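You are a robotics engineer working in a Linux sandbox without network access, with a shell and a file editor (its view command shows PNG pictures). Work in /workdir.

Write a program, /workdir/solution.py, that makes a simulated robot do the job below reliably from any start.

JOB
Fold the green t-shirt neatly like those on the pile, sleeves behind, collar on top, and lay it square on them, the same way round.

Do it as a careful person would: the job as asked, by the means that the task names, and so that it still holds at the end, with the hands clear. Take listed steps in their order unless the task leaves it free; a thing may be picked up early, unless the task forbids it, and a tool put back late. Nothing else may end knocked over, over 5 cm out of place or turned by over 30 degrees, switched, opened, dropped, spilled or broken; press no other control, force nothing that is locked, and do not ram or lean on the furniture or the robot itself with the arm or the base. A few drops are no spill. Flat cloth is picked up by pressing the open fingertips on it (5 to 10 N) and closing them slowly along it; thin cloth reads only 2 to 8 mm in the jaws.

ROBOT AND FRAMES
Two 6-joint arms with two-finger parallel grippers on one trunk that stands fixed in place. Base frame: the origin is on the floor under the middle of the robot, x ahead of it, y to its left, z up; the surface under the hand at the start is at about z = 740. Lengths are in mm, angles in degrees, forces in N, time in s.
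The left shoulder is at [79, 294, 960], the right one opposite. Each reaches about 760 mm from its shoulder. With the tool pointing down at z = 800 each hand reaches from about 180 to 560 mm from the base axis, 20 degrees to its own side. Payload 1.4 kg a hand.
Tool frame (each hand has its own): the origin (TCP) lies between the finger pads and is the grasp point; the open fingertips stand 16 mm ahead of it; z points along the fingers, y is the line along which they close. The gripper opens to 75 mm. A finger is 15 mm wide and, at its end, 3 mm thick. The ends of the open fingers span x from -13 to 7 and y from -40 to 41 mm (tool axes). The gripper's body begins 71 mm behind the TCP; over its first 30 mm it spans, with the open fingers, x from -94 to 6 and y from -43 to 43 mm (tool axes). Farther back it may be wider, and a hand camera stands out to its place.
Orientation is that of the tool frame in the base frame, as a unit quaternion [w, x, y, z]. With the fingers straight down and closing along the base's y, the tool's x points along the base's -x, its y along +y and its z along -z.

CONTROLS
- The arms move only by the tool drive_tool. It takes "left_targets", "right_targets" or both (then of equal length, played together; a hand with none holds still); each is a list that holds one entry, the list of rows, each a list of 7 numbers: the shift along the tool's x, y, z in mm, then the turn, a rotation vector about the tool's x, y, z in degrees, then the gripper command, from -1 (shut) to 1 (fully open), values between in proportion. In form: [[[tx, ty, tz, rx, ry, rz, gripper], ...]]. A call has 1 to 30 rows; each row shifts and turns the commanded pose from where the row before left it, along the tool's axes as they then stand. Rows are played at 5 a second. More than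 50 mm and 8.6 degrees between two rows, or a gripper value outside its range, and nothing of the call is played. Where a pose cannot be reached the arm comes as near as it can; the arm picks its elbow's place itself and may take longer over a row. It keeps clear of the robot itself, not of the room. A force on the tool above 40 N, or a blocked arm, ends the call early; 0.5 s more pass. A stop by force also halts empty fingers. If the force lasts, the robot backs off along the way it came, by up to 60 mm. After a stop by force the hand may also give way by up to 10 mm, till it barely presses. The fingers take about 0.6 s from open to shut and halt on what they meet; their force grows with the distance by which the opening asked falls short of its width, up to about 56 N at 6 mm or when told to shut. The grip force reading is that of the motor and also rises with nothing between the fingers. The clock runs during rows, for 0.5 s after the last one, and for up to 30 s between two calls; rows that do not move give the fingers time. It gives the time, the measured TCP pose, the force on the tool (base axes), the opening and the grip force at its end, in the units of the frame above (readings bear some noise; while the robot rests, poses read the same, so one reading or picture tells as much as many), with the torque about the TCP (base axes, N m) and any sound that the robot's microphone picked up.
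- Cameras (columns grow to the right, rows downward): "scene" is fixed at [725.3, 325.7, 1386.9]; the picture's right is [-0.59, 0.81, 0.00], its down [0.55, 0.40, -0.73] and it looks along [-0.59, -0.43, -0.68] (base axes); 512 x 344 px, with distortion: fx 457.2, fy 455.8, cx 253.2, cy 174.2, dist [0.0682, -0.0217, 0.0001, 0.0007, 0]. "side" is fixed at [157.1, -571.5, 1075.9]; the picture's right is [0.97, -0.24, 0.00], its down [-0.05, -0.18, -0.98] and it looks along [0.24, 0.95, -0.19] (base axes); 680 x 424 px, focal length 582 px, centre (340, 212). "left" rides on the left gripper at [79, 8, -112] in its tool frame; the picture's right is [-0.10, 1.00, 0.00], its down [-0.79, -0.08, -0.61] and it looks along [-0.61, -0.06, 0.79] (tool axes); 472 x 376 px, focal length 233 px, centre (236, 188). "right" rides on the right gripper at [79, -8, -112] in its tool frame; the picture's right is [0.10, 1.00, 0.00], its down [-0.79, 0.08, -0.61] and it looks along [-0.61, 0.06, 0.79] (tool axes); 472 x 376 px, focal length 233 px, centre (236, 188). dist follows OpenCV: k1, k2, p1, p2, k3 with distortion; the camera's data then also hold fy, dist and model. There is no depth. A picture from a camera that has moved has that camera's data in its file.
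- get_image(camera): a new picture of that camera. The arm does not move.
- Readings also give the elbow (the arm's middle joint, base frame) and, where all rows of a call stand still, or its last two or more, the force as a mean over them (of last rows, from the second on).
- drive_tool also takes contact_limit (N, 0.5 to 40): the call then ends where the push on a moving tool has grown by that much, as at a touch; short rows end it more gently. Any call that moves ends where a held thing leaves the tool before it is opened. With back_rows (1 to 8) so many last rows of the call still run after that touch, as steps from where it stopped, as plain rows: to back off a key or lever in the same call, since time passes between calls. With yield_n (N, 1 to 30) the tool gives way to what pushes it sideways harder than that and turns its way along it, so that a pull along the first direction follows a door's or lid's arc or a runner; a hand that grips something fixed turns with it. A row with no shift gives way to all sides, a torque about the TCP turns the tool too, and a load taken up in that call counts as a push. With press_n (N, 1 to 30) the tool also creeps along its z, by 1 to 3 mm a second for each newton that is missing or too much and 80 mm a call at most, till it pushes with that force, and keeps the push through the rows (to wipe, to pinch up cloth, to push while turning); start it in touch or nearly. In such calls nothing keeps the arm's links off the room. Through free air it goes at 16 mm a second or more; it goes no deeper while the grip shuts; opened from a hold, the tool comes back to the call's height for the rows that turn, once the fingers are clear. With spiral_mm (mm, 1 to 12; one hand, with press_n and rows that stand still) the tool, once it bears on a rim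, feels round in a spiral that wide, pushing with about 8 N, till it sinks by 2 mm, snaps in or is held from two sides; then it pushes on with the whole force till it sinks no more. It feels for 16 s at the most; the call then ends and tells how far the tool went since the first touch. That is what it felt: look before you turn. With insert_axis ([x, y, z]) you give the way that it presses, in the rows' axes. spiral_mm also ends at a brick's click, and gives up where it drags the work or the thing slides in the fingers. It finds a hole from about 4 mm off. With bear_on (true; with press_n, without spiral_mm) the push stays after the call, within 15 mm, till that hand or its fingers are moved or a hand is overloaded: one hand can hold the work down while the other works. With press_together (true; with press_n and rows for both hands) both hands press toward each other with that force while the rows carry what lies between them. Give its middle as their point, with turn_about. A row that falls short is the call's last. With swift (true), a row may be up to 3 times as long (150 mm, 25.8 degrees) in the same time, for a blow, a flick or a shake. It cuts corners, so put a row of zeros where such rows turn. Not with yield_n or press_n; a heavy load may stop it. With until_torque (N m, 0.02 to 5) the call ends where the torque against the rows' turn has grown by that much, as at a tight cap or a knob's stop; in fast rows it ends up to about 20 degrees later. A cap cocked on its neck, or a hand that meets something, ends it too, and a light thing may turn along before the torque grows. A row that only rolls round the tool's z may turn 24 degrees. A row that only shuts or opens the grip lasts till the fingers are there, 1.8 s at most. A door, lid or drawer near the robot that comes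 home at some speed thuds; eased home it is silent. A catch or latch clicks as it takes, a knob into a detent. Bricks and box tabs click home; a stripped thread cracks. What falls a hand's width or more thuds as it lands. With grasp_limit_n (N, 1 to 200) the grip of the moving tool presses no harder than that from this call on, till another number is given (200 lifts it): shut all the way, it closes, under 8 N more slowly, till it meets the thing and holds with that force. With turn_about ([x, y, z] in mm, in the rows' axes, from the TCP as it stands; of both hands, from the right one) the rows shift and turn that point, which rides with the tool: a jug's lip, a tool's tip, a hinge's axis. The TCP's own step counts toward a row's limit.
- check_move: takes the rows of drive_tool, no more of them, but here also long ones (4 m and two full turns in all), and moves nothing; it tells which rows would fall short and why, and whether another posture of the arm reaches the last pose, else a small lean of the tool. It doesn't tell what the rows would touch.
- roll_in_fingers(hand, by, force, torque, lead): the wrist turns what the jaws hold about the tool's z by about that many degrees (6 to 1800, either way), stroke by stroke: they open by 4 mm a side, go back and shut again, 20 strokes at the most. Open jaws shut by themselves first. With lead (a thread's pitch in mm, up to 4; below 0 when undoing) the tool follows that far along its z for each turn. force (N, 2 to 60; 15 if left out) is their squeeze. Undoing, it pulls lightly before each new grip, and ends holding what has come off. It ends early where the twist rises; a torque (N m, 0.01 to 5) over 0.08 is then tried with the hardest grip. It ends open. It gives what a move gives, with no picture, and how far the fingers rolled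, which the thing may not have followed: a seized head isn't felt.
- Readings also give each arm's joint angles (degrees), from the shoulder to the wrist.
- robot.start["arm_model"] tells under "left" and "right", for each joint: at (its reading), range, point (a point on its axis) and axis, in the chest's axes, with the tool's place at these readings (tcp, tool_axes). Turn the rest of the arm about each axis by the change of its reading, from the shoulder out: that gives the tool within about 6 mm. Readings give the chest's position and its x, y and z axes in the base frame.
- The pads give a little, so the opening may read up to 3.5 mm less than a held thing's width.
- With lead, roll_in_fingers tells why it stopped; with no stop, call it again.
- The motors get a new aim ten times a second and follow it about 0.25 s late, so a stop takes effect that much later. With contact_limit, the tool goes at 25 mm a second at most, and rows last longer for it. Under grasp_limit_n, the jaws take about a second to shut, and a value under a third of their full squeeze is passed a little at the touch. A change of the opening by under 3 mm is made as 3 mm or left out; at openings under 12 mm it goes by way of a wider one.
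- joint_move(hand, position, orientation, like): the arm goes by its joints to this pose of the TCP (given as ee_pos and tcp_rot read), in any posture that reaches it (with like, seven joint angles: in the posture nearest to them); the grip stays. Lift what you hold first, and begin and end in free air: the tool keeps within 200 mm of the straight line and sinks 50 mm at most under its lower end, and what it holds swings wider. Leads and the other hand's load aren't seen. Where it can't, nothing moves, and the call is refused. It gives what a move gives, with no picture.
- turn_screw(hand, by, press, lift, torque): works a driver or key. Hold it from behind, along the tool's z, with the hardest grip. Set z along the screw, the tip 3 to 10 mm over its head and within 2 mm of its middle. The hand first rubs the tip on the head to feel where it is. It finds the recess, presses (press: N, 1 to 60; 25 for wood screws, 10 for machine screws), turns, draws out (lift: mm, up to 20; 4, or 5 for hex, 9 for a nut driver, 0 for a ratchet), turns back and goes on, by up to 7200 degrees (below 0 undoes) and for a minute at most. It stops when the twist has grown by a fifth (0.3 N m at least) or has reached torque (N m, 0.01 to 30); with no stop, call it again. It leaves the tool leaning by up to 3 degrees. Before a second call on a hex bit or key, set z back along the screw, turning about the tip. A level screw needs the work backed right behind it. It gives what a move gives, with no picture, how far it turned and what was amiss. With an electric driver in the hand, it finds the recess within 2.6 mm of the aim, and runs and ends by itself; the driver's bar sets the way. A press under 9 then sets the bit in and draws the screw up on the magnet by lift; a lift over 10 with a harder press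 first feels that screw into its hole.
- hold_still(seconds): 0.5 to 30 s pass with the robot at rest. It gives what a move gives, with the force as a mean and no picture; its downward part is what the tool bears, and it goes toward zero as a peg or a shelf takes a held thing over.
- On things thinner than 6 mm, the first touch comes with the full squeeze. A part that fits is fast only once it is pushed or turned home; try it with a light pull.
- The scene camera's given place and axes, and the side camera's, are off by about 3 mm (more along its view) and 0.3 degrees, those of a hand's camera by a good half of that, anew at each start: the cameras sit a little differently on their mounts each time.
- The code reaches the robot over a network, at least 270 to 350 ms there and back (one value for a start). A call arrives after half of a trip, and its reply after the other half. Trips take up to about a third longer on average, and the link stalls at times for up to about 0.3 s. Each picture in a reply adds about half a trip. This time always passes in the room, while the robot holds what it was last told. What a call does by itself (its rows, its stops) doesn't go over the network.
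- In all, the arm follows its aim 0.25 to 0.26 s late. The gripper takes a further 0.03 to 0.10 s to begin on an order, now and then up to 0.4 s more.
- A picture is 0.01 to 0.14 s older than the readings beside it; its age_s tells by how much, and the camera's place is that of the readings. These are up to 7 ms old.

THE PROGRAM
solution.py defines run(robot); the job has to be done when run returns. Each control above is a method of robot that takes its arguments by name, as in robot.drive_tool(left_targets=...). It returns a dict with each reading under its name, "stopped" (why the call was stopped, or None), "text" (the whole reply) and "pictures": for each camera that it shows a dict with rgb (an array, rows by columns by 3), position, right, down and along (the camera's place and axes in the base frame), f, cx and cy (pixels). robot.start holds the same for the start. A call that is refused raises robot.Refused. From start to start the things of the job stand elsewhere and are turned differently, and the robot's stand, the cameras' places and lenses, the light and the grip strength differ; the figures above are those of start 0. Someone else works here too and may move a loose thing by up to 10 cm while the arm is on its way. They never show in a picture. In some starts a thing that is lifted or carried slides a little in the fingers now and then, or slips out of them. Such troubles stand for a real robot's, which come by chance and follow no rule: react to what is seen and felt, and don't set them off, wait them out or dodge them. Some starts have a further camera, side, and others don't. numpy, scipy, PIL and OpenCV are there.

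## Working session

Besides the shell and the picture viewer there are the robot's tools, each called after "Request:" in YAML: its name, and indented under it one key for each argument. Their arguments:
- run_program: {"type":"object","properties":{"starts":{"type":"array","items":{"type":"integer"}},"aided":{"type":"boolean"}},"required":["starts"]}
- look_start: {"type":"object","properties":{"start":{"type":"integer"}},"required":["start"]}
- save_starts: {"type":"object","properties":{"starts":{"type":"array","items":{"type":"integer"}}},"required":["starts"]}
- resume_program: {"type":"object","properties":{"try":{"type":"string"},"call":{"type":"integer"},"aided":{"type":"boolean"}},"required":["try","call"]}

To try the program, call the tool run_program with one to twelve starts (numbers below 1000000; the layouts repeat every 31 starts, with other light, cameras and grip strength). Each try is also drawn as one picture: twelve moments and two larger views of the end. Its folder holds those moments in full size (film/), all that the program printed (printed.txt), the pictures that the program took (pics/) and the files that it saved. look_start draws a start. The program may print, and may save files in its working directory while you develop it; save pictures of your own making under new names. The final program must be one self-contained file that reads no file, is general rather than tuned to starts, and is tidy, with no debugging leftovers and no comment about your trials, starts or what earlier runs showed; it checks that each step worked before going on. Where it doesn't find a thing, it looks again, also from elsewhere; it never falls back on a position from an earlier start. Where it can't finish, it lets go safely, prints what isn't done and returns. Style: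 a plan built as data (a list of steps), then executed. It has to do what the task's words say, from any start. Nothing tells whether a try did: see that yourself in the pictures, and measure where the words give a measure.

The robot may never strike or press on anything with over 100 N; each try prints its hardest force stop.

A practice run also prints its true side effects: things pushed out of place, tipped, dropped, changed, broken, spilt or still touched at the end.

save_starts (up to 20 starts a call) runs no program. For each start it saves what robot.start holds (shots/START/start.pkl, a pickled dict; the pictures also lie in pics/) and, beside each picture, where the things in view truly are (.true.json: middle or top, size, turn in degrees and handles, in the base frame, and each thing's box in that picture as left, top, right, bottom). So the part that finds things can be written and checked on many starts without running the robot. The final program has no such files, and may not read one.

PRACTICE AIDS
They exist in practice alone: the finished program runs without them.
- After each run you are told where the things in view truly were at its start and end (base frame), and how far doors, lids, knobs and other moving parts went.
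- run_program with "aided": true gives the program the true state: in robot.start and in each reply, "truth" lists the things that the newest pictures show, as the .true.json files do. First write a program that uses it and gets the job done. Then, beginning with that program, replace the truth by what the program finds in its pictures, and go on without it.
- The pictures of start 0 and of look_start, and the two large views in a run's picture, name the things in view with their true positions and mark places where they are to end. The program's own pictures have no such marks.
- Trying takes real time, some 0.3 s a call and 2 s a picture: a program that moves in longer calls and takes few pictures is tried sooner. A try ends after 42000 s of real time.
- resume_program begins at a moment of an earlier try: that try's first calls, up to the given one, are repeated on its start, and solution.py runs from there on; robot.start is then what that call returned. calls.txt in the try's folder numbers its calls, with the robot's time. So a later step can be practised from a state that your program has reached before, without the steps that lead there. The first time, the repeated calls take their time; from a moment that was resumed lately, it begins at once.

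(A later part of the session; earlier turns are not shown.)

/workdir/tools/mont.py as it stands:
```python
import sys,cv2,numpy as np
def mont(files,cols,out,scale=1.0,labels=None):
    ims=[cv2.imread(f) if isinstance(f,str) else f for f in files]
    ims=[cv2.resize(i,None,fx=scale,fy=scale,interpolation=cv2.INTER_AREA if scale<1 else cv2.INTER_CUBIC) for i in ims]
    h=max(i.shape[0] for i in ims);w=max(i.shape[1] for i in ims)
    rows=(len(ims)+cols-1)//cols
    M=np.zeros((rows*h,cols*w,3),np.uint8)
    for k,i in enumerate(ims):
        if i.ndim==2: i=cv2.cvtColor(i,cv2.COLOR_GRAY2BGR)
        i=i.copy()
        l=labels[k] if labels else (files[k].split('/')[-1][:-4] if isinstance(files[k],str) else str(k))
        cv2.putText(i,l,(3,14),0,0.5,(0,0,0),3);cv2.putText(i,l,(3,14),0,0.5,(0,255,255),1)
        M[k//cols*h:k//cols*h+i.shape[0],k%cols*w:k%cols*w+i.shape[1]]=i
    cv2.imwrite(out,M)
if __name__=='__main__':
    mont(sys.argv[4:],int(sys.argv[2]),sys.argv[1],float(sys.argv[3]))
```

```bash
cd /workdir && cat > tools/tv.py <<'E'
"""tv.py out cols scale crop(r0:r1:c0:c1|-) files... : montage of top views with the cloth mask's outline"""
import sys,cv2,numpy as np
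sys.path.insert(0,'/workdir/tools')
from mont import mont
r0,r1,c0,c1=map(int,sys.argv[4].split(':')) if sys.argv[4]!='-' else (40,420,60,760)
ims=[];fs=[f for f in sys.argv[5:] if f.endswith('.png')]
for f in fs: ims.append(cv2.imread(f)[r0:r1,c0:c1])
mont(ims,int(sys.argv[2]),sys.argv[1],float(sys.argv[3]),[f.split('start')[1][:-4] for f in fs])
E
python3 tools/tv.py v/a.png 3 .8 - runs/029_start341/top*.png
```

```text
(no output)
```

View /workdir/v/a.png

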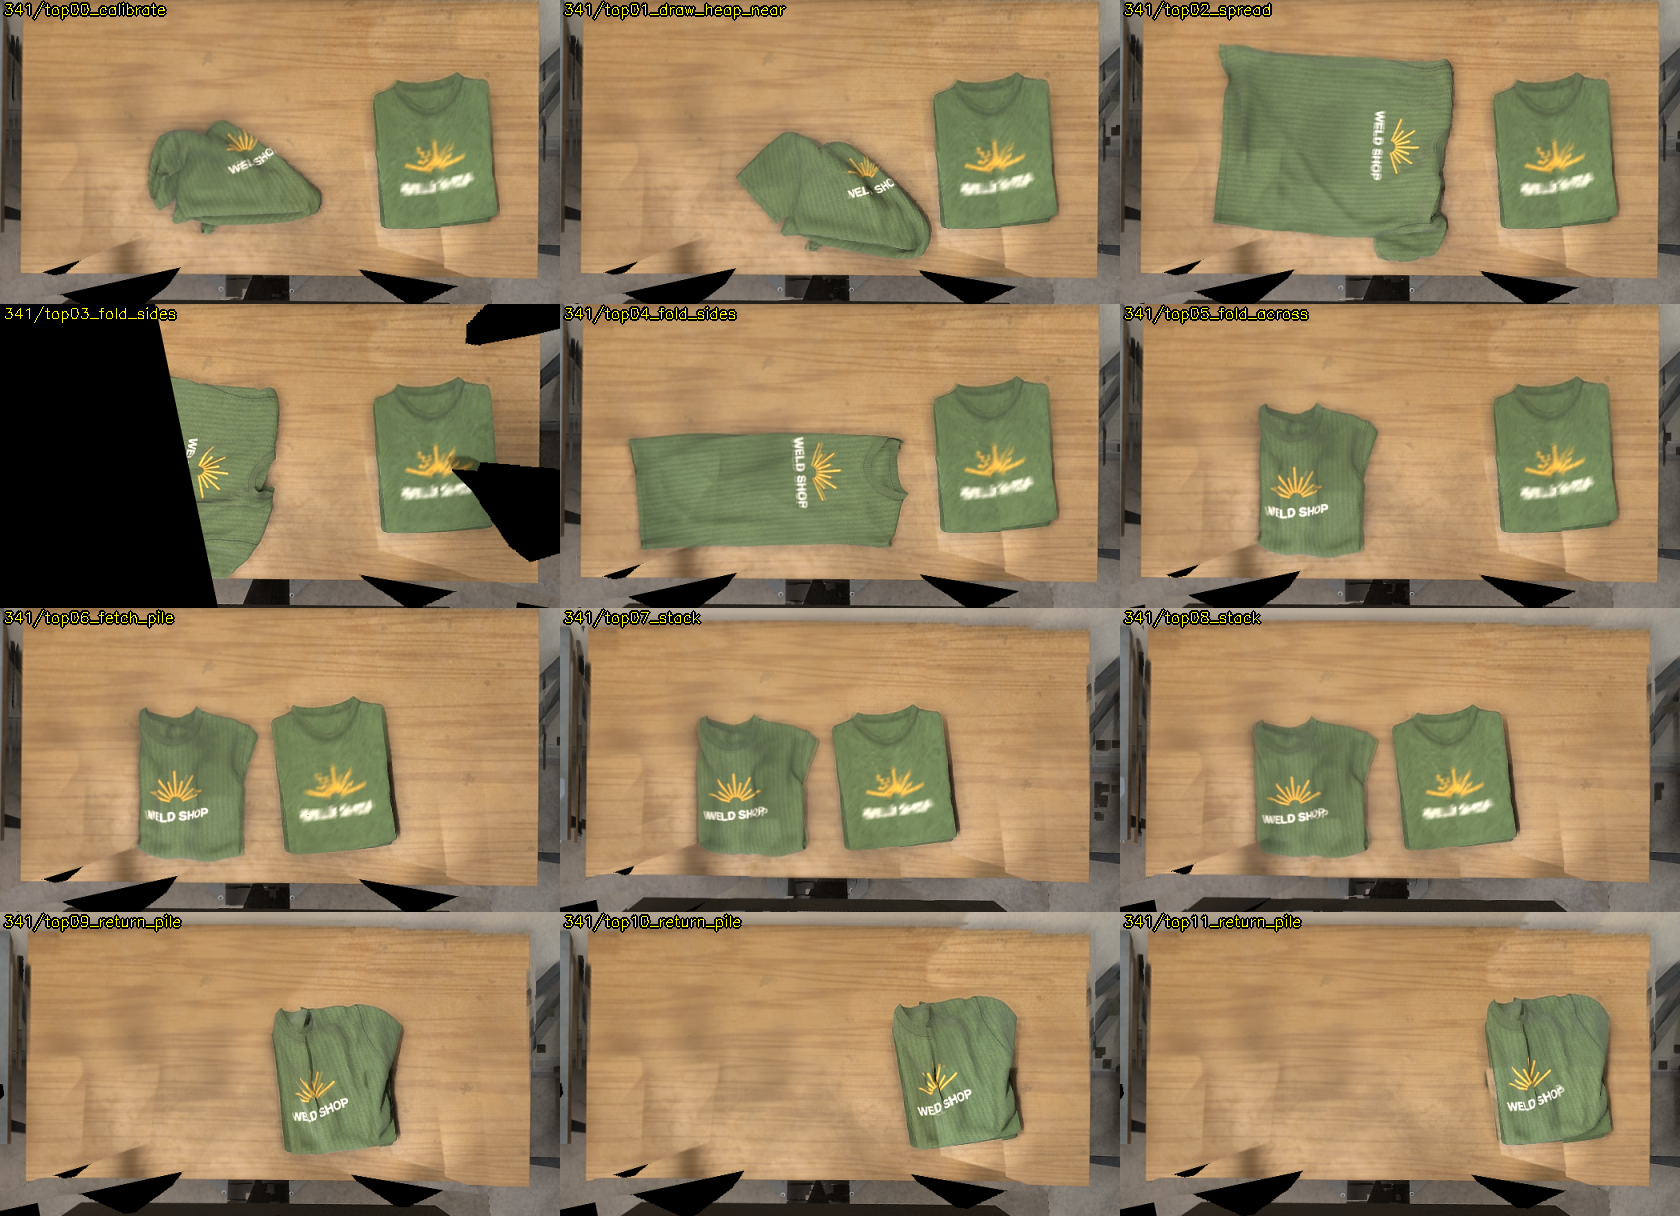

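```bash
cd /workdir && grep -vE "^c[0-9]+ [0-9]+s r[0-9]+ n[0-9]+ (\[')? *$" runs/029_start323/log.txt | uniq | grep -E "^(==|#|pinched|heap|body|peak|strip|packet|CHECK)" | cut -c1-160; grep -n "c190\|c192" runs/029_start341/calls.txt | head; sed -n '188,196p' runs/029_start341/calls.txt | cut -c1-300; ls runs/029_start341/pics | sed -n '1,400p' | grep png | tr '\n' ' ' | cut -c1-1500; python3 tools/tv.py v/a.png 3 .8 - runs/029_start323/top0[0-6]*.png
```

```text
== calibrate
CHECKPOINT 1 call 45 wall 41
== make_room
heap [[412, -188], [411, 234], [215, 129]] 101 reach 639 area 81432
CHECKPOINT 2 call 45 wall 41
== draw_heap_near
heap [[412, -188], [411, 234], [215, 129]] 101 reach 639 area 81432
pinched [('right', [408, -168], 25, [0, 6], 5.6)]
heap [[460, -298], [444, 147], [244, -8]] 104 reach 590 area 95768
heap [[460, -298], [444, 147], [244, -8]] 104 reach 590 area 95768
CHECKPOINT 3 call 66 wall 256
== spread
heap [[460, -298], [444, 147], [244, -8]] 104 reach 590 area 95768
pinched [('right', [444, 127], 52, [6, 10], 3.4)]
pinched [('left', [278, -12], -6, [2, -8], 4.7)]
# span 564
body [334, 424] -99 fit 0.89 area 0.84
CHECKPOINT 4 call 97 wall 808
== fold_sides
body [334, 424] -99 fit 0.89 area 0.84
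pinched [('left', [412, 396], 81, [1, 0], 2.5)]
peak [643, 196]
peak [684, 171]
pinched [('right', [325, -136], 81, [2, 0], 3.1)]
# span 649
strip [418, 114] -89 L679 W285 neck13 fill0.97 [[125, -141], [146, -142], [129, -146]]
CHECKPOINT 5 call 134 wall 1411
# strip [418, 114] -89 L679 W285 neck13 fill0.97
== fold_across
strip [418, 114] -89 L679 W285 neck13 fill0.97 [[125, -141], [146, -142], [129, -146]]
pinched [('right', [340, 136], 1, [3, 3], 7.8)]
pinched [('left', [500, 140], 1, [1, -2], 6.8)]
packet [432, 176] 5 L361 W253 neck7 fill0.96 [[132, -131], [126, -126], [125, -128]]
CHECKPOINT 6 call 162 wall 1993
# packet [432, 176] 5 L361 W253 neck7 fill0.96
== fetch_pile
packet [432, 176] 5 L361 W253 neck7 fill0.96 [[132, -131], [126, -126], [125, -128]]
CHECKPOINT 7 call 223 wall 2082
== stack
# stack Again the fingers did not get hold of the cloth
# stack Again the fingers did not get hold of the cloth
# stack Again the fingers did not get hold of the cloth
== return_pile
== let_go
# home [-1, 3] 1
188 269.4 s get_image
189 271.2 s drive_tool
190 272.6 s drive_tool
191 274.3 s drive_tool
192 275.8 s drive_tool
193 277.4 s drive_tool
194 279.0 s drive_tool
195 280.7 s drive_tool
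196 282.3 s drive_tool
000_left.png 000_right.png 000_scene.png 000_side.png 002_left.png 003_right.png 005_left.png 007_right.png 009_left.png 010_right.png 012_left.png 014_right.png 016_left.png 017_right.png 020_left.png 021_right.png 023_left.png 024_right.png 026_left.png 028_right.png 030_left.png 031_right.png 033_left.png 035_right.png 037_right.png 040_left.png 041_right.png 043_left.png 044_right.png 047_left.png 048_right.png 050_left.png 051_right.png 052_scene.png 056_right.png 064_right.png 066_left.png 067_right.png 070_left.png 071_right.png 073_left.png 074_right.png 077_left.png 078_right.png 082_right.png 088_left.png 096_scene.png 101_right.png 103_left.png 105_right.png 107_left.png 108_right.png 110_left.png 111_right.png 114_left.png 115_right.png 119_left.png 125_right.png 127_right.png 129_right.png 139_scene.png 145_right.png 147_left.png 148_right.png 150_left.png 152_right.png 154_left.png 155_right.png 157_left.png 158_right.png 162_right.png 173_scene.png 177_right.png 180_left.png 181_right.png 183_left.png 184_right.png 186_left.png 187_right.png 189_left.png 190_right.png 194_right.png 205_right.png 207_left.png 208_right.png 210_left.png 211_right.png 214_left.png 215_right.png 217_left.png 218_right.png 220_left.png 232_right.png 235_left.png 236_right.png 238_left.png 239_right.png 241_left.png 242_right.png 244_left.png 245_right.png 247_left.png 248_right.png 250_left.png 251_right.png 254_left.png 255_right.png 257_left.png 269_right.png 271_left.png 272_righ
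```

View /workdir/v/a.png

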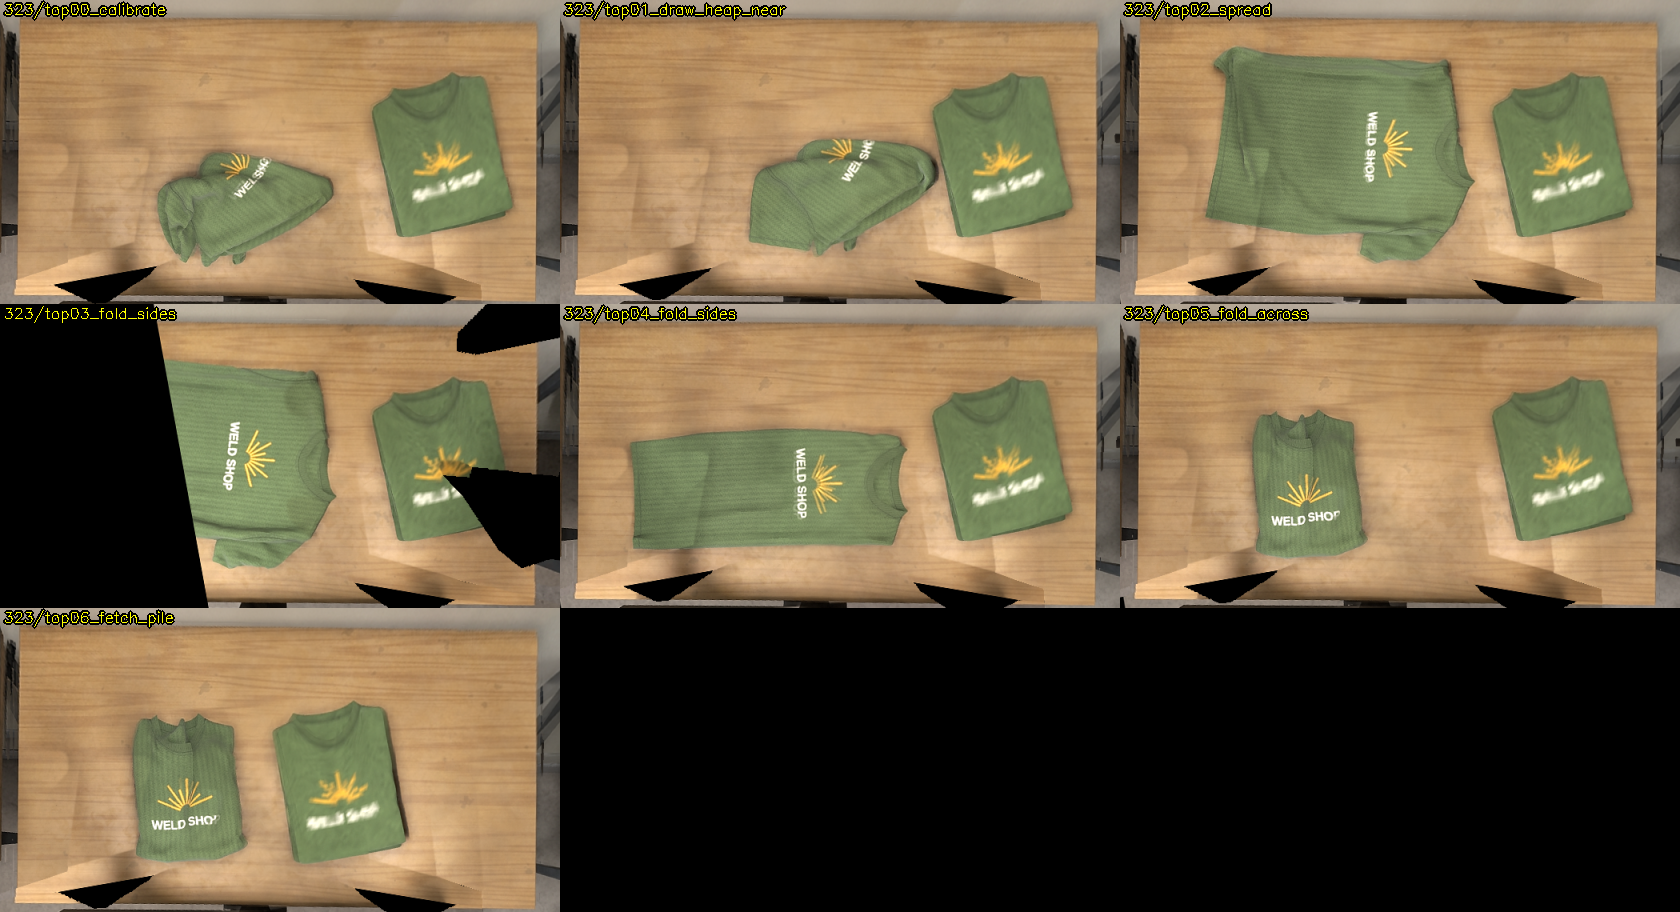

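```bash
cd /workdir && ls runs/029_start323/pics/*scene.png runs/023_start0/pics/*scene.png runs/023_start0/pics/*side.png runs/025_start0/pics/*s*e.png | xargs -n1 | sed 's/runs.//' | tr '\n' ' '; ls runs/029_start323/film; grep -E "^c1(3[5-9]|4[0-9]) " runs/029_start323/log.txt | cut -c1-150; python3 - <<'E'
import cv2,glob,sys
sys.path.insert(0,'tools')
from mont import mont
fs=[sorted(glob.glob('runs/029_start323/pics/*scene.png'))[-1],sorted(glob.glob('runs/029_start341/pics/*scene.png'))[-2]]+sorted(glob.glob('runs/023_start0/pics/*scene.png'))[-3:-1]
ims=[cv2.imread(f) for f in fs]
ims+=[cv2.resize(cv2.imread(f)[a:a+230,b:b+340],None,fx=1.5,fy=1.5,interpolation=cv2.INTER_CUBIC) for f,a,b in (('runs/029_start323/top05_fold_across.png',140,140),('runs/025_start0/top00.png',160,330))]
mont(ims,3,'v/a.png',1.15,fs+['323','025'])
E
```

```text
023_start0/pics/191_scene.png 023_start0/pics/192_side.png 023_start0/pics/194_scene.png 023_start0/pics/195_side.png 023_start0/pics/197_scene.png 023_start0/pics/198_side.png 023_start0/pics/199_scene.png 023_start0/pics/201_scene.png 023_start0/pics/202_side.png 025_start0/pics/237_scene.png 025_start0/pics/238_side.png 025_start0/pics/240_scene.png 025_start0/pics/241_side.png 025_start0/pics/242_scene.png 025_start0/pics/244_scene.png 025_start0/pics/245_side.png 029_start323/pics/000_scene.png 029_start323/pics/051_scene.png 029_start323/pics/096_scene.png 029_start323/pics/140_scene.png 029_start323/pics/174_scene.png 00_0s.png
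01_21s.png
02_57s.png
03_82s.png
04_105s.png
05_130s.png
06_170s.png
07_202s.png
08_252s.png
09_313s.png
10_430s.png
11_486s.png
c135 179s r2 n2     
c136 181s r2 n6      | r [335, 133, 862] l11 e[-2, -2, 1] F[-10, -13, -1] g74.7
c138 183s r2 n3      | r [340, 136, 779] l10 e[3, 1, 10] F[-4, -8, 2] g74.7
c139 186s r64 n10      | r [340, 138, 767] l10 e[5, 4, 21] F[-2, -4, 6] g7.8
c140 188s r53 n6      | r [343, 129, 772] l45 e[3, 3, 2] F[3, 4, 0] g4.7
c141 190s r59 n6      | l [498, 142, 863] l0 e[-2, 2, 1] F[1, -1, 0] g74.7
c142 192s r37 n3      | l [504, 139, 778] l1 e[4, 0, 8] F[-1, 0, 2] g74.7
c143 195s r69 n10      | l [500, 138, 760] l1 e[4, -1, 14] F[-3, 0, 4] g6.8
c144 196s r40 n4      | l [500, 109, 869] l22 e[-5, 5, -11] F[6, -2, 0] g6.8 | r [340, 82, 870] l39 e[3, -3, -11] F[1, 1, -3] g5.0
c145 201s r99 n18      | l [608, 237, 1132] l50 e[-4, -7, -3] F[-13, -5, -8] g6.8 | r [604, 81, 1126] l84 e[-8, 5, -9] F[-12, -4, -4] g4.7
c147 206s r85 n13      | l [288, 242, 781] l33 e[6, -2, 3] F[2, -1, 3] g6.5 | r [289, 84, 788] l50 e[7, 8, 10] F[3, 1, 3] g4.7
c148 207s r36 n5      | l [280, 241, 844] l33 e[-2, -3, -4] F[0, -1, -3] g37.5 | r [280, 73, 839] l47 e[-2, -3, -9] F[2, 3, -3] g37.8
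c149 211s r5 n12      | r [311, -588, 1063] l14 e[1, 2, 0] F[-4, 7, -6] g74.7
```

View /workdir/v/a.png

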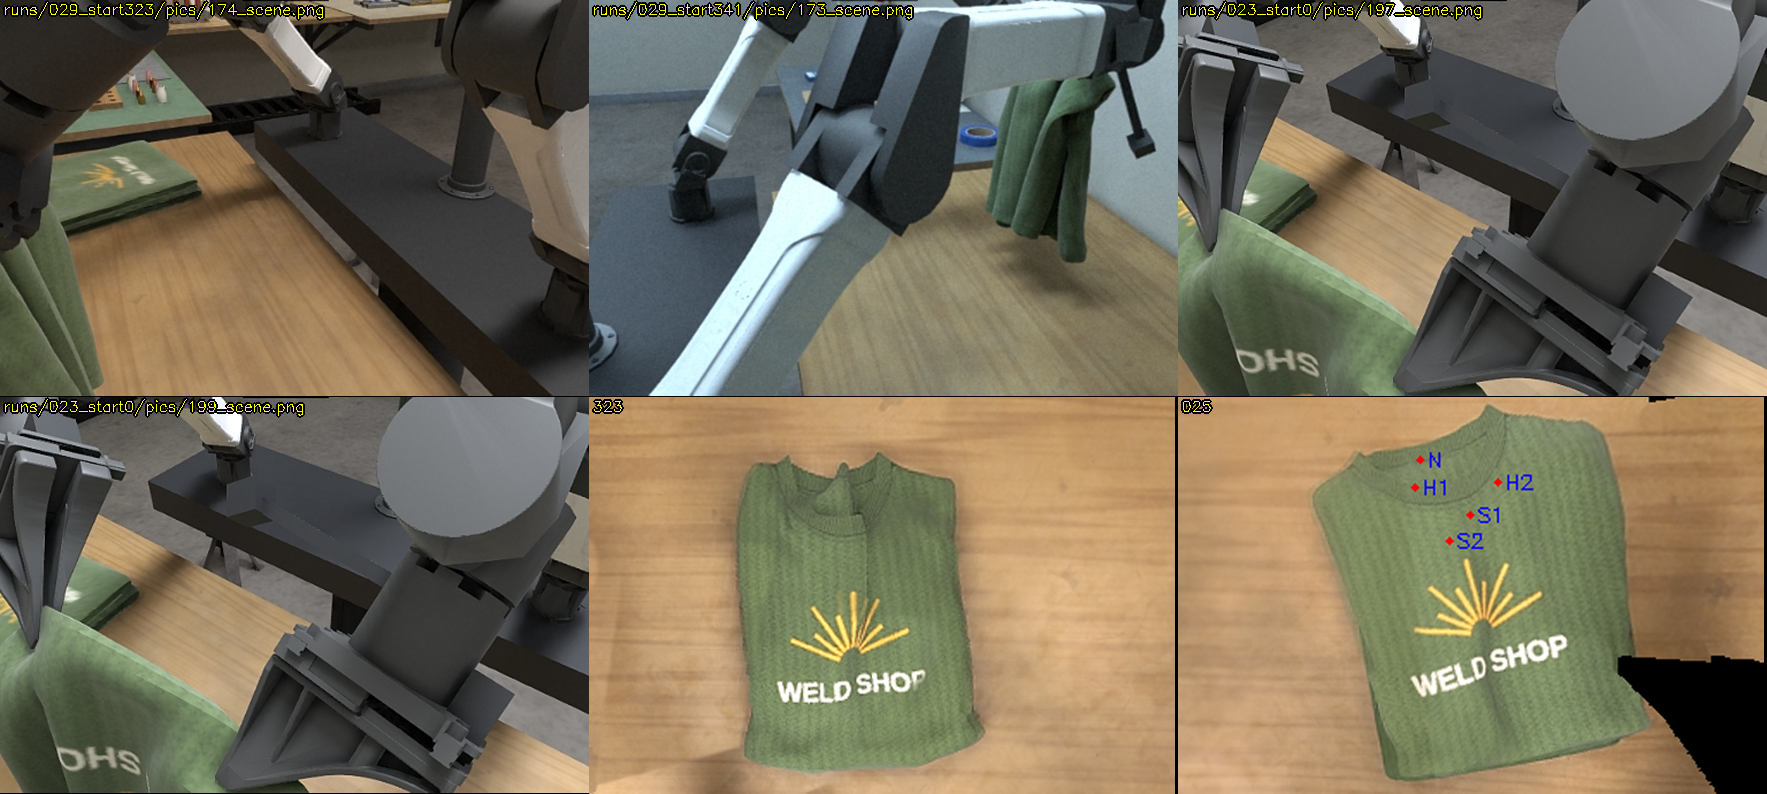

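```bash
cd /workdir && wc -l src/*.py && cat src/a_kin.py src/c_eyes.py
```

```text
  134 src/a_kin.py
  240 src/c_eyes.py
  172 src/d_arms.py
  127 src/dev.py
  194 src/e_cloth.py
  108 src/f_hands.py
   78 src/g_routes.py
  316 src/h_job.py
   53 src/i_plan.py
 1422 total
import copy

import cv2
import numpy as np
from scipy import ndimage as ndi
from scipy.spatial.transform import Rotation as Rot

# ---------------------------------------------------------------- the robot's geometry

HANDS = ("left", "right")
SIGN = {"left": 1.0, "right": -1.0}
LOW = np.array([-148., -88., 2., -88., 2., -118.])
HIGH = np.array([173., 118., 175., 88., 178., 118.])
WRIST_TO_TCP = np.array([44., 0., 166.3])
TIP = 16.                        # the fingertips stand this far ahead of the TCP
TABLE_Z = 740.
STAND = (170., 800., 430.)       # the robot's own stand: front, underside, half width
UP = np.array([0., 0., 1.])


class Trouble(Exception):
    """A step has gone wrong; the text says how."""


class Again(Trouble):
    """Nothing is spoilt, but the step has to start over from a new look."""


def unit(v):
    v = np.asarray(v, float)
    return v / max(np.linalg.norm(v), 1e-9)


def excess(value):
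    return np.clip(value, 0, None)


def heading(v):
    return float(np.degrees(np.arctan2(v[1], v[0])))


def compass(deg):
    return np.array([np.cos(np.radians(deg)), np.sin(np.radians(deg))])


def spin(deg):
    c, s = compass(deg)
    return np.array([[c, -s], [s, c]])


def wrap(deg, period=360.):
    return (deg + period / 2) % period - period / 2


def quat(q):
    return Rot.from_quat([q[1], q[2], q[3], q[0]]).as_matrix()


def turn(axis, deg):
    x, y, z = unit(axis)
    K = np.array([[0, -z, y], [z, 0, -x], [-y, x, 0]])
    a = np.radians(deg)
    return np.eye(3) + np.sin(a) * K + (1 - np.cos(a)) * K @ K


def rotvec(R):
    return Rot.from_matrix(R).as_rotvec(degrees=True)


def tool(yaw=0., lean=0., toward=None):
    """Fingers down, turned by yaw about the vertical, then with the tips leant toward a heading."""
    c, s = compass(yaw if toward is None else toward)
    return turn([s, -c, 0], lean) @ turn(UP, yaw) @ np.diag([-1., 1., -1.])


def shoulder(hand):
    return np.array([60., 300. * SIGN[hand], 960.])


def fk(hand, q):
    s = SIGN[hand]
    a2, a3, a4 = np.radians(np.cumsum(q[1:4]))
    r = 20 + 264 * np.sin(a2) + 245 * np.sin(a3) - 60 * np.cos(a3) + 74 * np.sin(a4)
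    h = 264 * np.cos(a2) + 245 * np.cos(a3) + 60 * np.sin(a3) + 74 * np.cos(a4)
    Z = turn(UP, -s * q[0])
    R = Z @ turn([0, 1, 0], np.degrees(a4)) @ turn([1, 0, 0], -s * (q[4] - 90)) @ turn(UP, -s * q[5])
    return shoulder(hand) + Z @ [r, 0, h] + R @ WRIST_TO_TCP, R


def ik(hand, p, R):
    """The joint angles for a TCP pose (or many sets of axes), and the mm of stretch that the arm has to spare."""
    s = SIGN[hand]
    w = np.asarray(p, float) - R @ WRIST_TO_TCP - shoulder(hand)
    az = np.arctan2(w[..., 1], w[..., 0])
    c, n = np.cos(az)[..., None], np.sin(az)[..., None]
    rad, lat, up = c * R[..., 0, :] + n * R[..., 1, :], c * R[..., 1, :] - n * R[..., 0, :], R[..., 2, :]
    a4 = (np.arctan2(rad[..., 2], up[..., 2]) + np.pi / 2) % (2 * np.pi) - np.pi / 2
    x0 = np.cos(a4)[..., None] * rad - np.sin(a4)[..., None] * up
    q5 = np.pi / 2 + s * np.arcsin(np.clip(lat[..., 2], -1, 1))
    q6 = -s * np.arctan2(-x0[..., 1], x0[..., 0])
    r, h = np.hypot(w[..., 0], w[..., 1]) - 20 - 74 * np.sin(a4), w[..., 2] - 74 * np.cos(a4)
    d, l1, l2 = np.hypot(r, h), 264., np.hypot(245., 60.)
    e = np.arccos(np.clip((d * d - l1 * l1 - l2 * l2) / (2 * l1 * l2), -1, 1))
    q2 = np.arctan2(r, h) - np.arctan2(l2 * np.sin(e), l1 + l2 * np.cos(e))
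    q3 = e + np.arctan2(60., 245.)
    return np.degrees(np.stack([-s * az, q2, q3, a4 - q2 - q3, q5, q6], -1)), l1 + l2 - d


def sag(hand, q):
    """What gravity adds to the joint readings: the shoulder gives, and the wrist's play is taken up."""
    a2, a3, a4 = np.radians(np.cumsum(q[1:4]))
    out = (264 * np.sin(a2) * 2.7 + (245 * np.sin(a3) - 60 * np.cos(a3)) * 2.1) / 1000
    side = -np.sin(np.radians(q[4] - 90)) * np.cos(a4)
    return np.array([0, .42 * out, 0, .25 * np.tanh(6 * np.sin(a4)), -.33 * np.tanh(5 * side), 0])


def skeleton(hand, p, R):
    """Points along the arm, from the shoulder to the TCP."""
    q = ik(hand, p, R)[0]
    a2, a3, a4 = np.radians(np.cumsum(q[1:4]))
    links = np.array([(20, 0, 0), (264 * np.sin(a2), 0, 264 * np.cos(a2)), (-60 * np.cos(a3), 0, 60 * np.sin(a3)),
                      (245 * np.sin(a3), 0, 245 * np.cos(a3)), (74 * np.sin(a4), 0, 74 * np.cos(a4))])
    joints = shoulder(hand) + np.cumsum(links, 0) @ turn(UP, -SIGN[hand] * q[0]).T
    joints = np.vstack([joints, p + R @ [-44, 0, -80], p])
    return np.linspace(joints[:-1], joints[1:], 6).reshape(-1, 3)


def apart(left, right):
    """How near the two arms come to each other in these poses."""
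    return float(np.linalg.norm(skeleton("left", *left)[:, None] - skeleton("right", *right), axis=-1).min())


def reach(hand, xy):
    return float(np.linalg.norm(np.asarray(xy, float)[:2] - shoulder(hand)[:2]))


# ---------------------------------------------------------------- pictures

# Outline of the open left gripper in its own camera, as slopes of the rays; the right one is its mirror image.
OWN_FINGERS = (np.array([(172, 160), (178, 178), (177, 300), (238, 298), (240, 270), (308, 265), (297, 150),
                         (322, 175), (395, 225), (432, 275), (385, 340), (385, 400), (115, 400), (115, 335),
                         (66, 275), (110, 230), (152, 192)]) - [236., 188.]) / 233.4


class View:
    """One picture, with its camera's data and its colours measured against the table's wood."""

    def __init__(self, name, pic, wood):
        self.name, self.rgb = name, np.asarray(pic["rgb"])[..., :3]
        self.f = np.array([pic["f"], pic.get("fy", pic["f"])], float)
        self.centre = np.array([pic["cx"], pic["cy"]], float) - .5
        self.dist = np.asarray(pic.get("dist", np.zeros(5)), float)
        u, _, vt = np.linalg.svd(np.array([pic["right"], pic["down"], pic["along"]], float).T)
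        self.told = self.pose = (np.array(pic["position"], float), u @ vt)
        a, b, light = self.chroma()
        woody = (a > .1) & (b < -.2) & (light > 50)
        if name not in wood and woody.sum() > 3000:
            wood[name] = (float(np.median(a[woody])), float(np.median(b[woody])))
        self.wood = wood.get(name, (.25, -.35))

    def chroma(self):
        im = cv2.GaussianBlur(self.rgb.astype(np.float32), (0, 0), .7) + 4
        return np.log(im[..., 0] / im[..., 1]), np.log(im[..., 2] / im[..., 1]), im[..., 1]

    def unblocked(self):
        m = np.zeros(self.rgb.shape[:2], np.uint8)
        if self.name in HANDS:
            cv2.fillPoly(m, [np.int32(OWN_FINGERS * [SIGN[self.name], 1] * self.f + self.centre)], 1)
            m = cv2.dilate(m, np.ones((15, 15), np.uint8))
        return m == 0

    def classes(self):
        """Masks of wood, green cloth and yellow print."""
        a, b, light = self.chroma()
        a, b, free = a - self.wood[0], b - self.wood[1], self.unblocked()
        yellow = (b < -.22) & (a > -.22) & (light > 40) & free
        wood = (a > -.17) & (b - .7 * a < .2) & (light > 20) & ~yellow & free
        green = (a <= -.17) & (b + 1.1 * a < -.1) & (b < .24) & (light > 14) & ~yellow & free
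        return wood, green, yellow

    def rays(self, uv):
        """Unit rays in the camera's frame."""
        if len(uv) == 0:
            return np.zeros((0, 3))
        K = np.array([[self.f[0], 0, self.centre[0]], [0, self.f[1], self.centre[1]], [0, 0, 1]])
        xy = cv2.undistortPoints(np.asarray(uv, float).reshape(-1, 1, 2), K, self.dist)[:, 0]
        d = np.c_[xy, np.ones(len(xy))]
        return d / np.linalg.norm(d, axis=1, keepdims=True)

    def project(self, points):
        d = (points - self.pose[0].astype(points.dtype)) @ self.pose[1].astype(points.dtype)
        z = np.maximum(d[..., 2], 1)
        x, y = d[..., 0] / z, d[..., 1] / z
        r = np.minimum(x * x + y * y, 1.5)
        k1, k2, p1, p2, k3 = map(float, self.dist)
        x, y = x * k + 2 * p1 * x * y + p2 * (r + 2 * x * x), y * k + p1 * (r + 2 * y * y) + 2 * p2 * x * y
        uv = np.stack([x * float(self.f[0]) + float(self.centre[0]), y * float(self.f[1]) + float(self.centre[1])], -1)
        uv[(d[..., 2] < 20) | (r >= 1.5) & bool(self.dist.any())] = -99
        return uv

    def table_edges(self):
        """Rays to points on the rim of the wood, and to points one pixel outside them."""
        wood, green, yellow = self.classes()
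        wood = cv2.morphologyEx(np.uint8(wood), cv2.MORPH_OPEN, np.ones((5, 5), np.uint8))
        n, label, stats, _ = cv2.connectedComponentsWithStats(wood)
        wood = np.isin(label, [i for i in range(1, n) if stats[i, 4] > 1500])
        green = cv2.morphologyEx(np.uint8(green), cv2.MORPH_OPEN, np.ones((4, 4), np.uint8))
        bad = cv2.dilate(green | np.uint8(~self.unblocked()), np.ones((9, 9), np.uint8)) > 0
        bad[:5] = bad[-5:] = bad[:, :5] = bad[:, -5:] = True
        P, N = [np.zeros((0, 2))], [np.zeros((0, 2))]
        for c in cv2.findContours(np.uint8(wood), cv2.RETR_EXTERNAL, cv2.CHAIN_APPROX_NONE)[0]:
            c = c[:, 0]
            ahead, behind = np.roll(c, -6, 0), np.roll(c, 6, 0)
            span = np.linalg.norm(ahead - behind, axis=1)
            k = (np.linalg.norm(ahead + behind - 2 * c, axis=1) < 2.5) & (span > 8) & ~bad[c[:, 1], c[:, 0]]
            k &= np.arange(len(c)) % 6 == 0
            P.append(c[k])
            N.append((ahead - behind)[k][:, ::-1] * [-1, 1] / span[k, None])
        P, N, steps = np.vstack(P), np.vstack(N), np.arange(-4, 4.01, .25)
        im = cv2.GaussianBlur(self.rgb.astype(np.float32), (0, 0), .7)
        warm = im[..., 0] - im[..., 2] * np.exp(self.wood[0] - self.wood[1] - .46)
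        across = P[:, None] + N[:, None] * steps[:, None]
        profile = sum(ndi.map_coordinates(warm, (across + N[:, None, ::-1] * [j, -j]).T[::-1], order=1).T
                      for j in (-2, 0, 2))
        fall = np.clip(-np.gradient(profile, axis=1), 0, None)
        fall = np.clip(fall - .5 * fall.max(1, keepdims=True, initial=0), 0, None) + 1e-9
        P = P + N * ((fall * steps).sum(1) / fall.sum(1))[:, None]
        return self.rays(P), self.rays(P + N)


class Rig:
    """The hidden errors of arms and cameras, found by fitting the table's four edges in many pictures."""

    # near, far, right and left edge and turn of the table; per arm six joints and the camera's mount; scene camera
    PRIOR = np.r_[np.zeros(5), np.tile([0, -.1, 0, 0, 0, 0, 0, 0, 0, 0, 0, 0], 2), np.zeros(6)]
    SPREAD = np.r_[99, 99, 99, 99, .3, np.tile([.25, .5, .6, 2, 2, 4, 1, 1, 1, .12, .12, .12], 2), 2, 2, 2, .2, .2, .2]

    def __init__(self, start):
        self.x, self.wood, self.mount = self.PRIOR.copy(), {}, {}
        for h in HANDS:
            c, A = View(h, start["pictures"][h], self.wood).told
            R = quat(start[h + "_tcp_rot"])
            self.mount[h] = (R.T @ (c - start[h + "_ee_pos"]), R.T @ A)

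    @property
    def table(self):
        return self.x[:4]

    def offsets(self, hand):
        return self.x[5:11] if hand == "left" else self.x[17:23]

    def true_joints(self, hand, q):
        return q + self.offsets(hand) + sag(hand, q)

    def read_joints(self, hand, q):
        q = q - self.offsets(hand)
        return q - sag(hand, q)

    def view(self, name, pic):
        v = View(name, pic, self.wood)
        if name in HANDS:
            R = v.told[1] @ self.mount[name][1].T
            q = ik(name, v.told[0] - R @ self.mount[name][0], R)[0]
            v.joints = q + sag(name, q)
        v.own = {"left": np.r_[5:17], "right": np.r_[17:29]}.get(name, np.r_[29:35])
        v.pose = self.camera(v, self.x[v.own])
        return v

    def camera(self, v, z):
        if v.name not in HANDS:
            return v.told[0] + z[:3], turn(z[3:], np.linalg.norm(z[3:])) @ v.told[1]
        p, R = fk(v.name, v.joints + z[:6])
        place, axes = self.mount[v.name]
        return p + R @ (place + z[6:9]), R @ turn(z[9:], np.linalg.norm(z[9:])) @ axes

    @staticmethod
    def outside(pose, rays, table):
        """By what angle each ray passes outside each of the table's four edges."""
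        Z = turn(UP, table[4])
        at = np.array([[table[0] - 500, 0, 0], [table[1] - 500, 0, 0], [0, table[2], 0], [0, table[3], 0]]) @ Z.T
        along = np.array([Z[:, 1], -Z[:, 1], -Z[:, 0], Z[:, 0]])
        n = np.cross(along, at + [500, 0, TABLE_Z] - pose[0])
        return rays @ pose[1].T @ (n / np.linalg.norm(n, axis=1, keepdims=True)).T

    @staticmethod
    def on_table(pose, rays):
        d = rays @ pose[1].T
        return pose[0][:2] + d[:, :2] * ((TABLE_Z - pose[0][2]) / np.minimum(d[:, 2], -1e-3))[:, None]

    def fit(self, views):
        """Returns the share of rim points that the fit explains."""
        seen = [(v, *v.table_edges()) for v in views]
        seen = [s for s in seen if len(s[1]) > 5]
        if len(seen) < 6:
            return 0.
        at = np.vstack([self.on_table(v.told, d) for v, d, _ in seen])
        out = np.vstack([self.on_table(v.told, e) for v, _, e in seen]) - at
        out /= np.linalg.norm(out, axis=1, keepdims=True) + 1e-9
        x = self.PRIOR.copy()
        for k, (axis, sign) in enumerate(((0, -1), (0, 1), (1, -1), (1, 1))):
            beyond = ((at - [500, 0])[:, axis] * sign > 200) & (np.abs(at).max(1) < 1200)
            side = at[(out[:, axis] * sign > .8) & beyond, axis]
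            if len(side) < 10:
                return 0.
            x[k] = side[np.argmax((np.abs(side[:, None] - side) < 30).sum(1))]
        prior = x.copy()
        for scale in (30, 20, 15, 10, 7, 5, 3, 2, 1.5, 1, 1, .7, .7, .7):
            H, g, misses = np.diag(self.SPREAD ** -2.), (x - prior) / self.SPREAD ** 2, []
            for v, d, e in seen:
                used = np.r_[0:5, v.own]
                z = x[used]
                pose = self.camera(v, z[5:])
                r = v.f[0] * self.outside(pose, d, z)
                facing = v.f[0] * self.outside(pose, e, z) - r
                miss = np.abs(r) + 1e3 * (facing < .5 * np.abs(facing).max())
                spot = self.on_table(pose, d)
                passing = spot + (pose[0][:2] - spot) * (STAND[1] - TABLE_Z) / (pose[0][2] - TABLE_Z)
                hidden = (passing[:, 0] < STAND[0] + 8) & (np.abs(passing[:, 1]) < STAND[2] + 20)
                rows, edge = np.arange(len(d)), miss.argmin(1)
                miss, r = miss[rows, edge], r[rows, edge]
                w = (1 + (miss / scale) ** 2) ** -2 / max(scale, 1) ** 2 * np.where(hidden, .01, 1)
                J = np.array([v.f[0] * self.outside(self.camera(v, z[5:] + dz[5:]), d, z + dz)[rows, edge] - r
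                              for dz in np.eye(len(z)) * 1e-3]).T * 1e3
                H[np.ix_(used, used)] += J.T @ (J * w[:, None])
                g[used] += J.T @ (w * r)
                misses.append(miss[~hidden])
            x -= np.linalg.solve(H, g)
        self.x = x
        for v in views:
            v.pose = self.camera(v, x[v.own])
        return float(np.mean(np.concatenate(misses) < 1.))


class TopView:
    """Several pictures laid together on a level plane; rows run toward the robot, columns to its right."""

    CELL, X0, Y0, SHAPE = 2., 960., 760., (430, 830)

    def __init__(self, views, table, z=TABLE_Z + 3):
        rows, cols = np.indices(self.SHAPE, dtype=np.float32)
        grid = np.stack([self.X0 - self.CELL * rows, self.Y0 - self.CELL * cols, np.full_like(rows, z)], -1)
        X, Y = grid[..., 0], grid[..., 1]
        self.table = (X > table[0] - 10) & (X < table[1]) & (Y > table[2] - 30) & (Y < table[3] + 10)
        votes = np.zeros(self.SHAPE + (3,), np.float32)
        for v in views:
            inner = cv2.distanceTransform(np.pad(np.uint8(v.unblocked()), 1), cv2.DIST_L2, 3)[1:-1, 1:-1]
            layers = np.dstack([*v.classes(), np.minimum(inner / 10, 1)]).astype(np.float32)
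            layers = cv2.remap(layers, v.project(grid), None, cv2.INTER_LINEAR)
            ray = grid - np.float32(v.pose[0])
            far = np.linalg.norm(ray, axis=-1)
            weight = layers[..., 3] * (np.abs(ray[..., 2]) / far) ** 6 * (2.2 * v.f[0] / far) ** 2
            votes += np.float32(weight[..., None] * layers[..., :3])
        wood, cloth = votes[..., 0], votes[..., 1] + votes[..., 2]
        self.seen = wood + cloth > .02
        mask = np.uint8((cloth > 1.3 * wood) & (cloth > .01) & self.table)
        mask = cv2.morphologyEx(mask, cv2.MORPH_CLOSE, disc(3))
        self.cloth = cv2.morphologyEx(np.uint8(ndi.binary_fill_holes(mask)), cv2.MORPH_OPEN, disc(2)) > 0
        self.print = (votes[..., 2] > .4 * (wood + cloth)) & ndi.binary_erosion(self.cloth, iterations=3)

    @classmethod
    def cell(cls, xy):
        """Column and row of points."""
        xy = np.asarray(xy, float)
        return np.stack([cls.Y0 - xy[..., 1], cls.X0 - xy[..., 0]], -1) / cls.CELL

    @classmethod
    def place(cls, cells):
        cells = np.asarray(cells, float)
        return np.stack([cls.X0 - cls.CELL * cells[..., 1], cls.Y0 - cls.CELL * cells[..., 0]], -1)


def disc(radius):
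    return cv2.getStructuringElement(cv2.MORPH_ELLIPSE, (2 * radius + 1, 2 * radius + 1))
```

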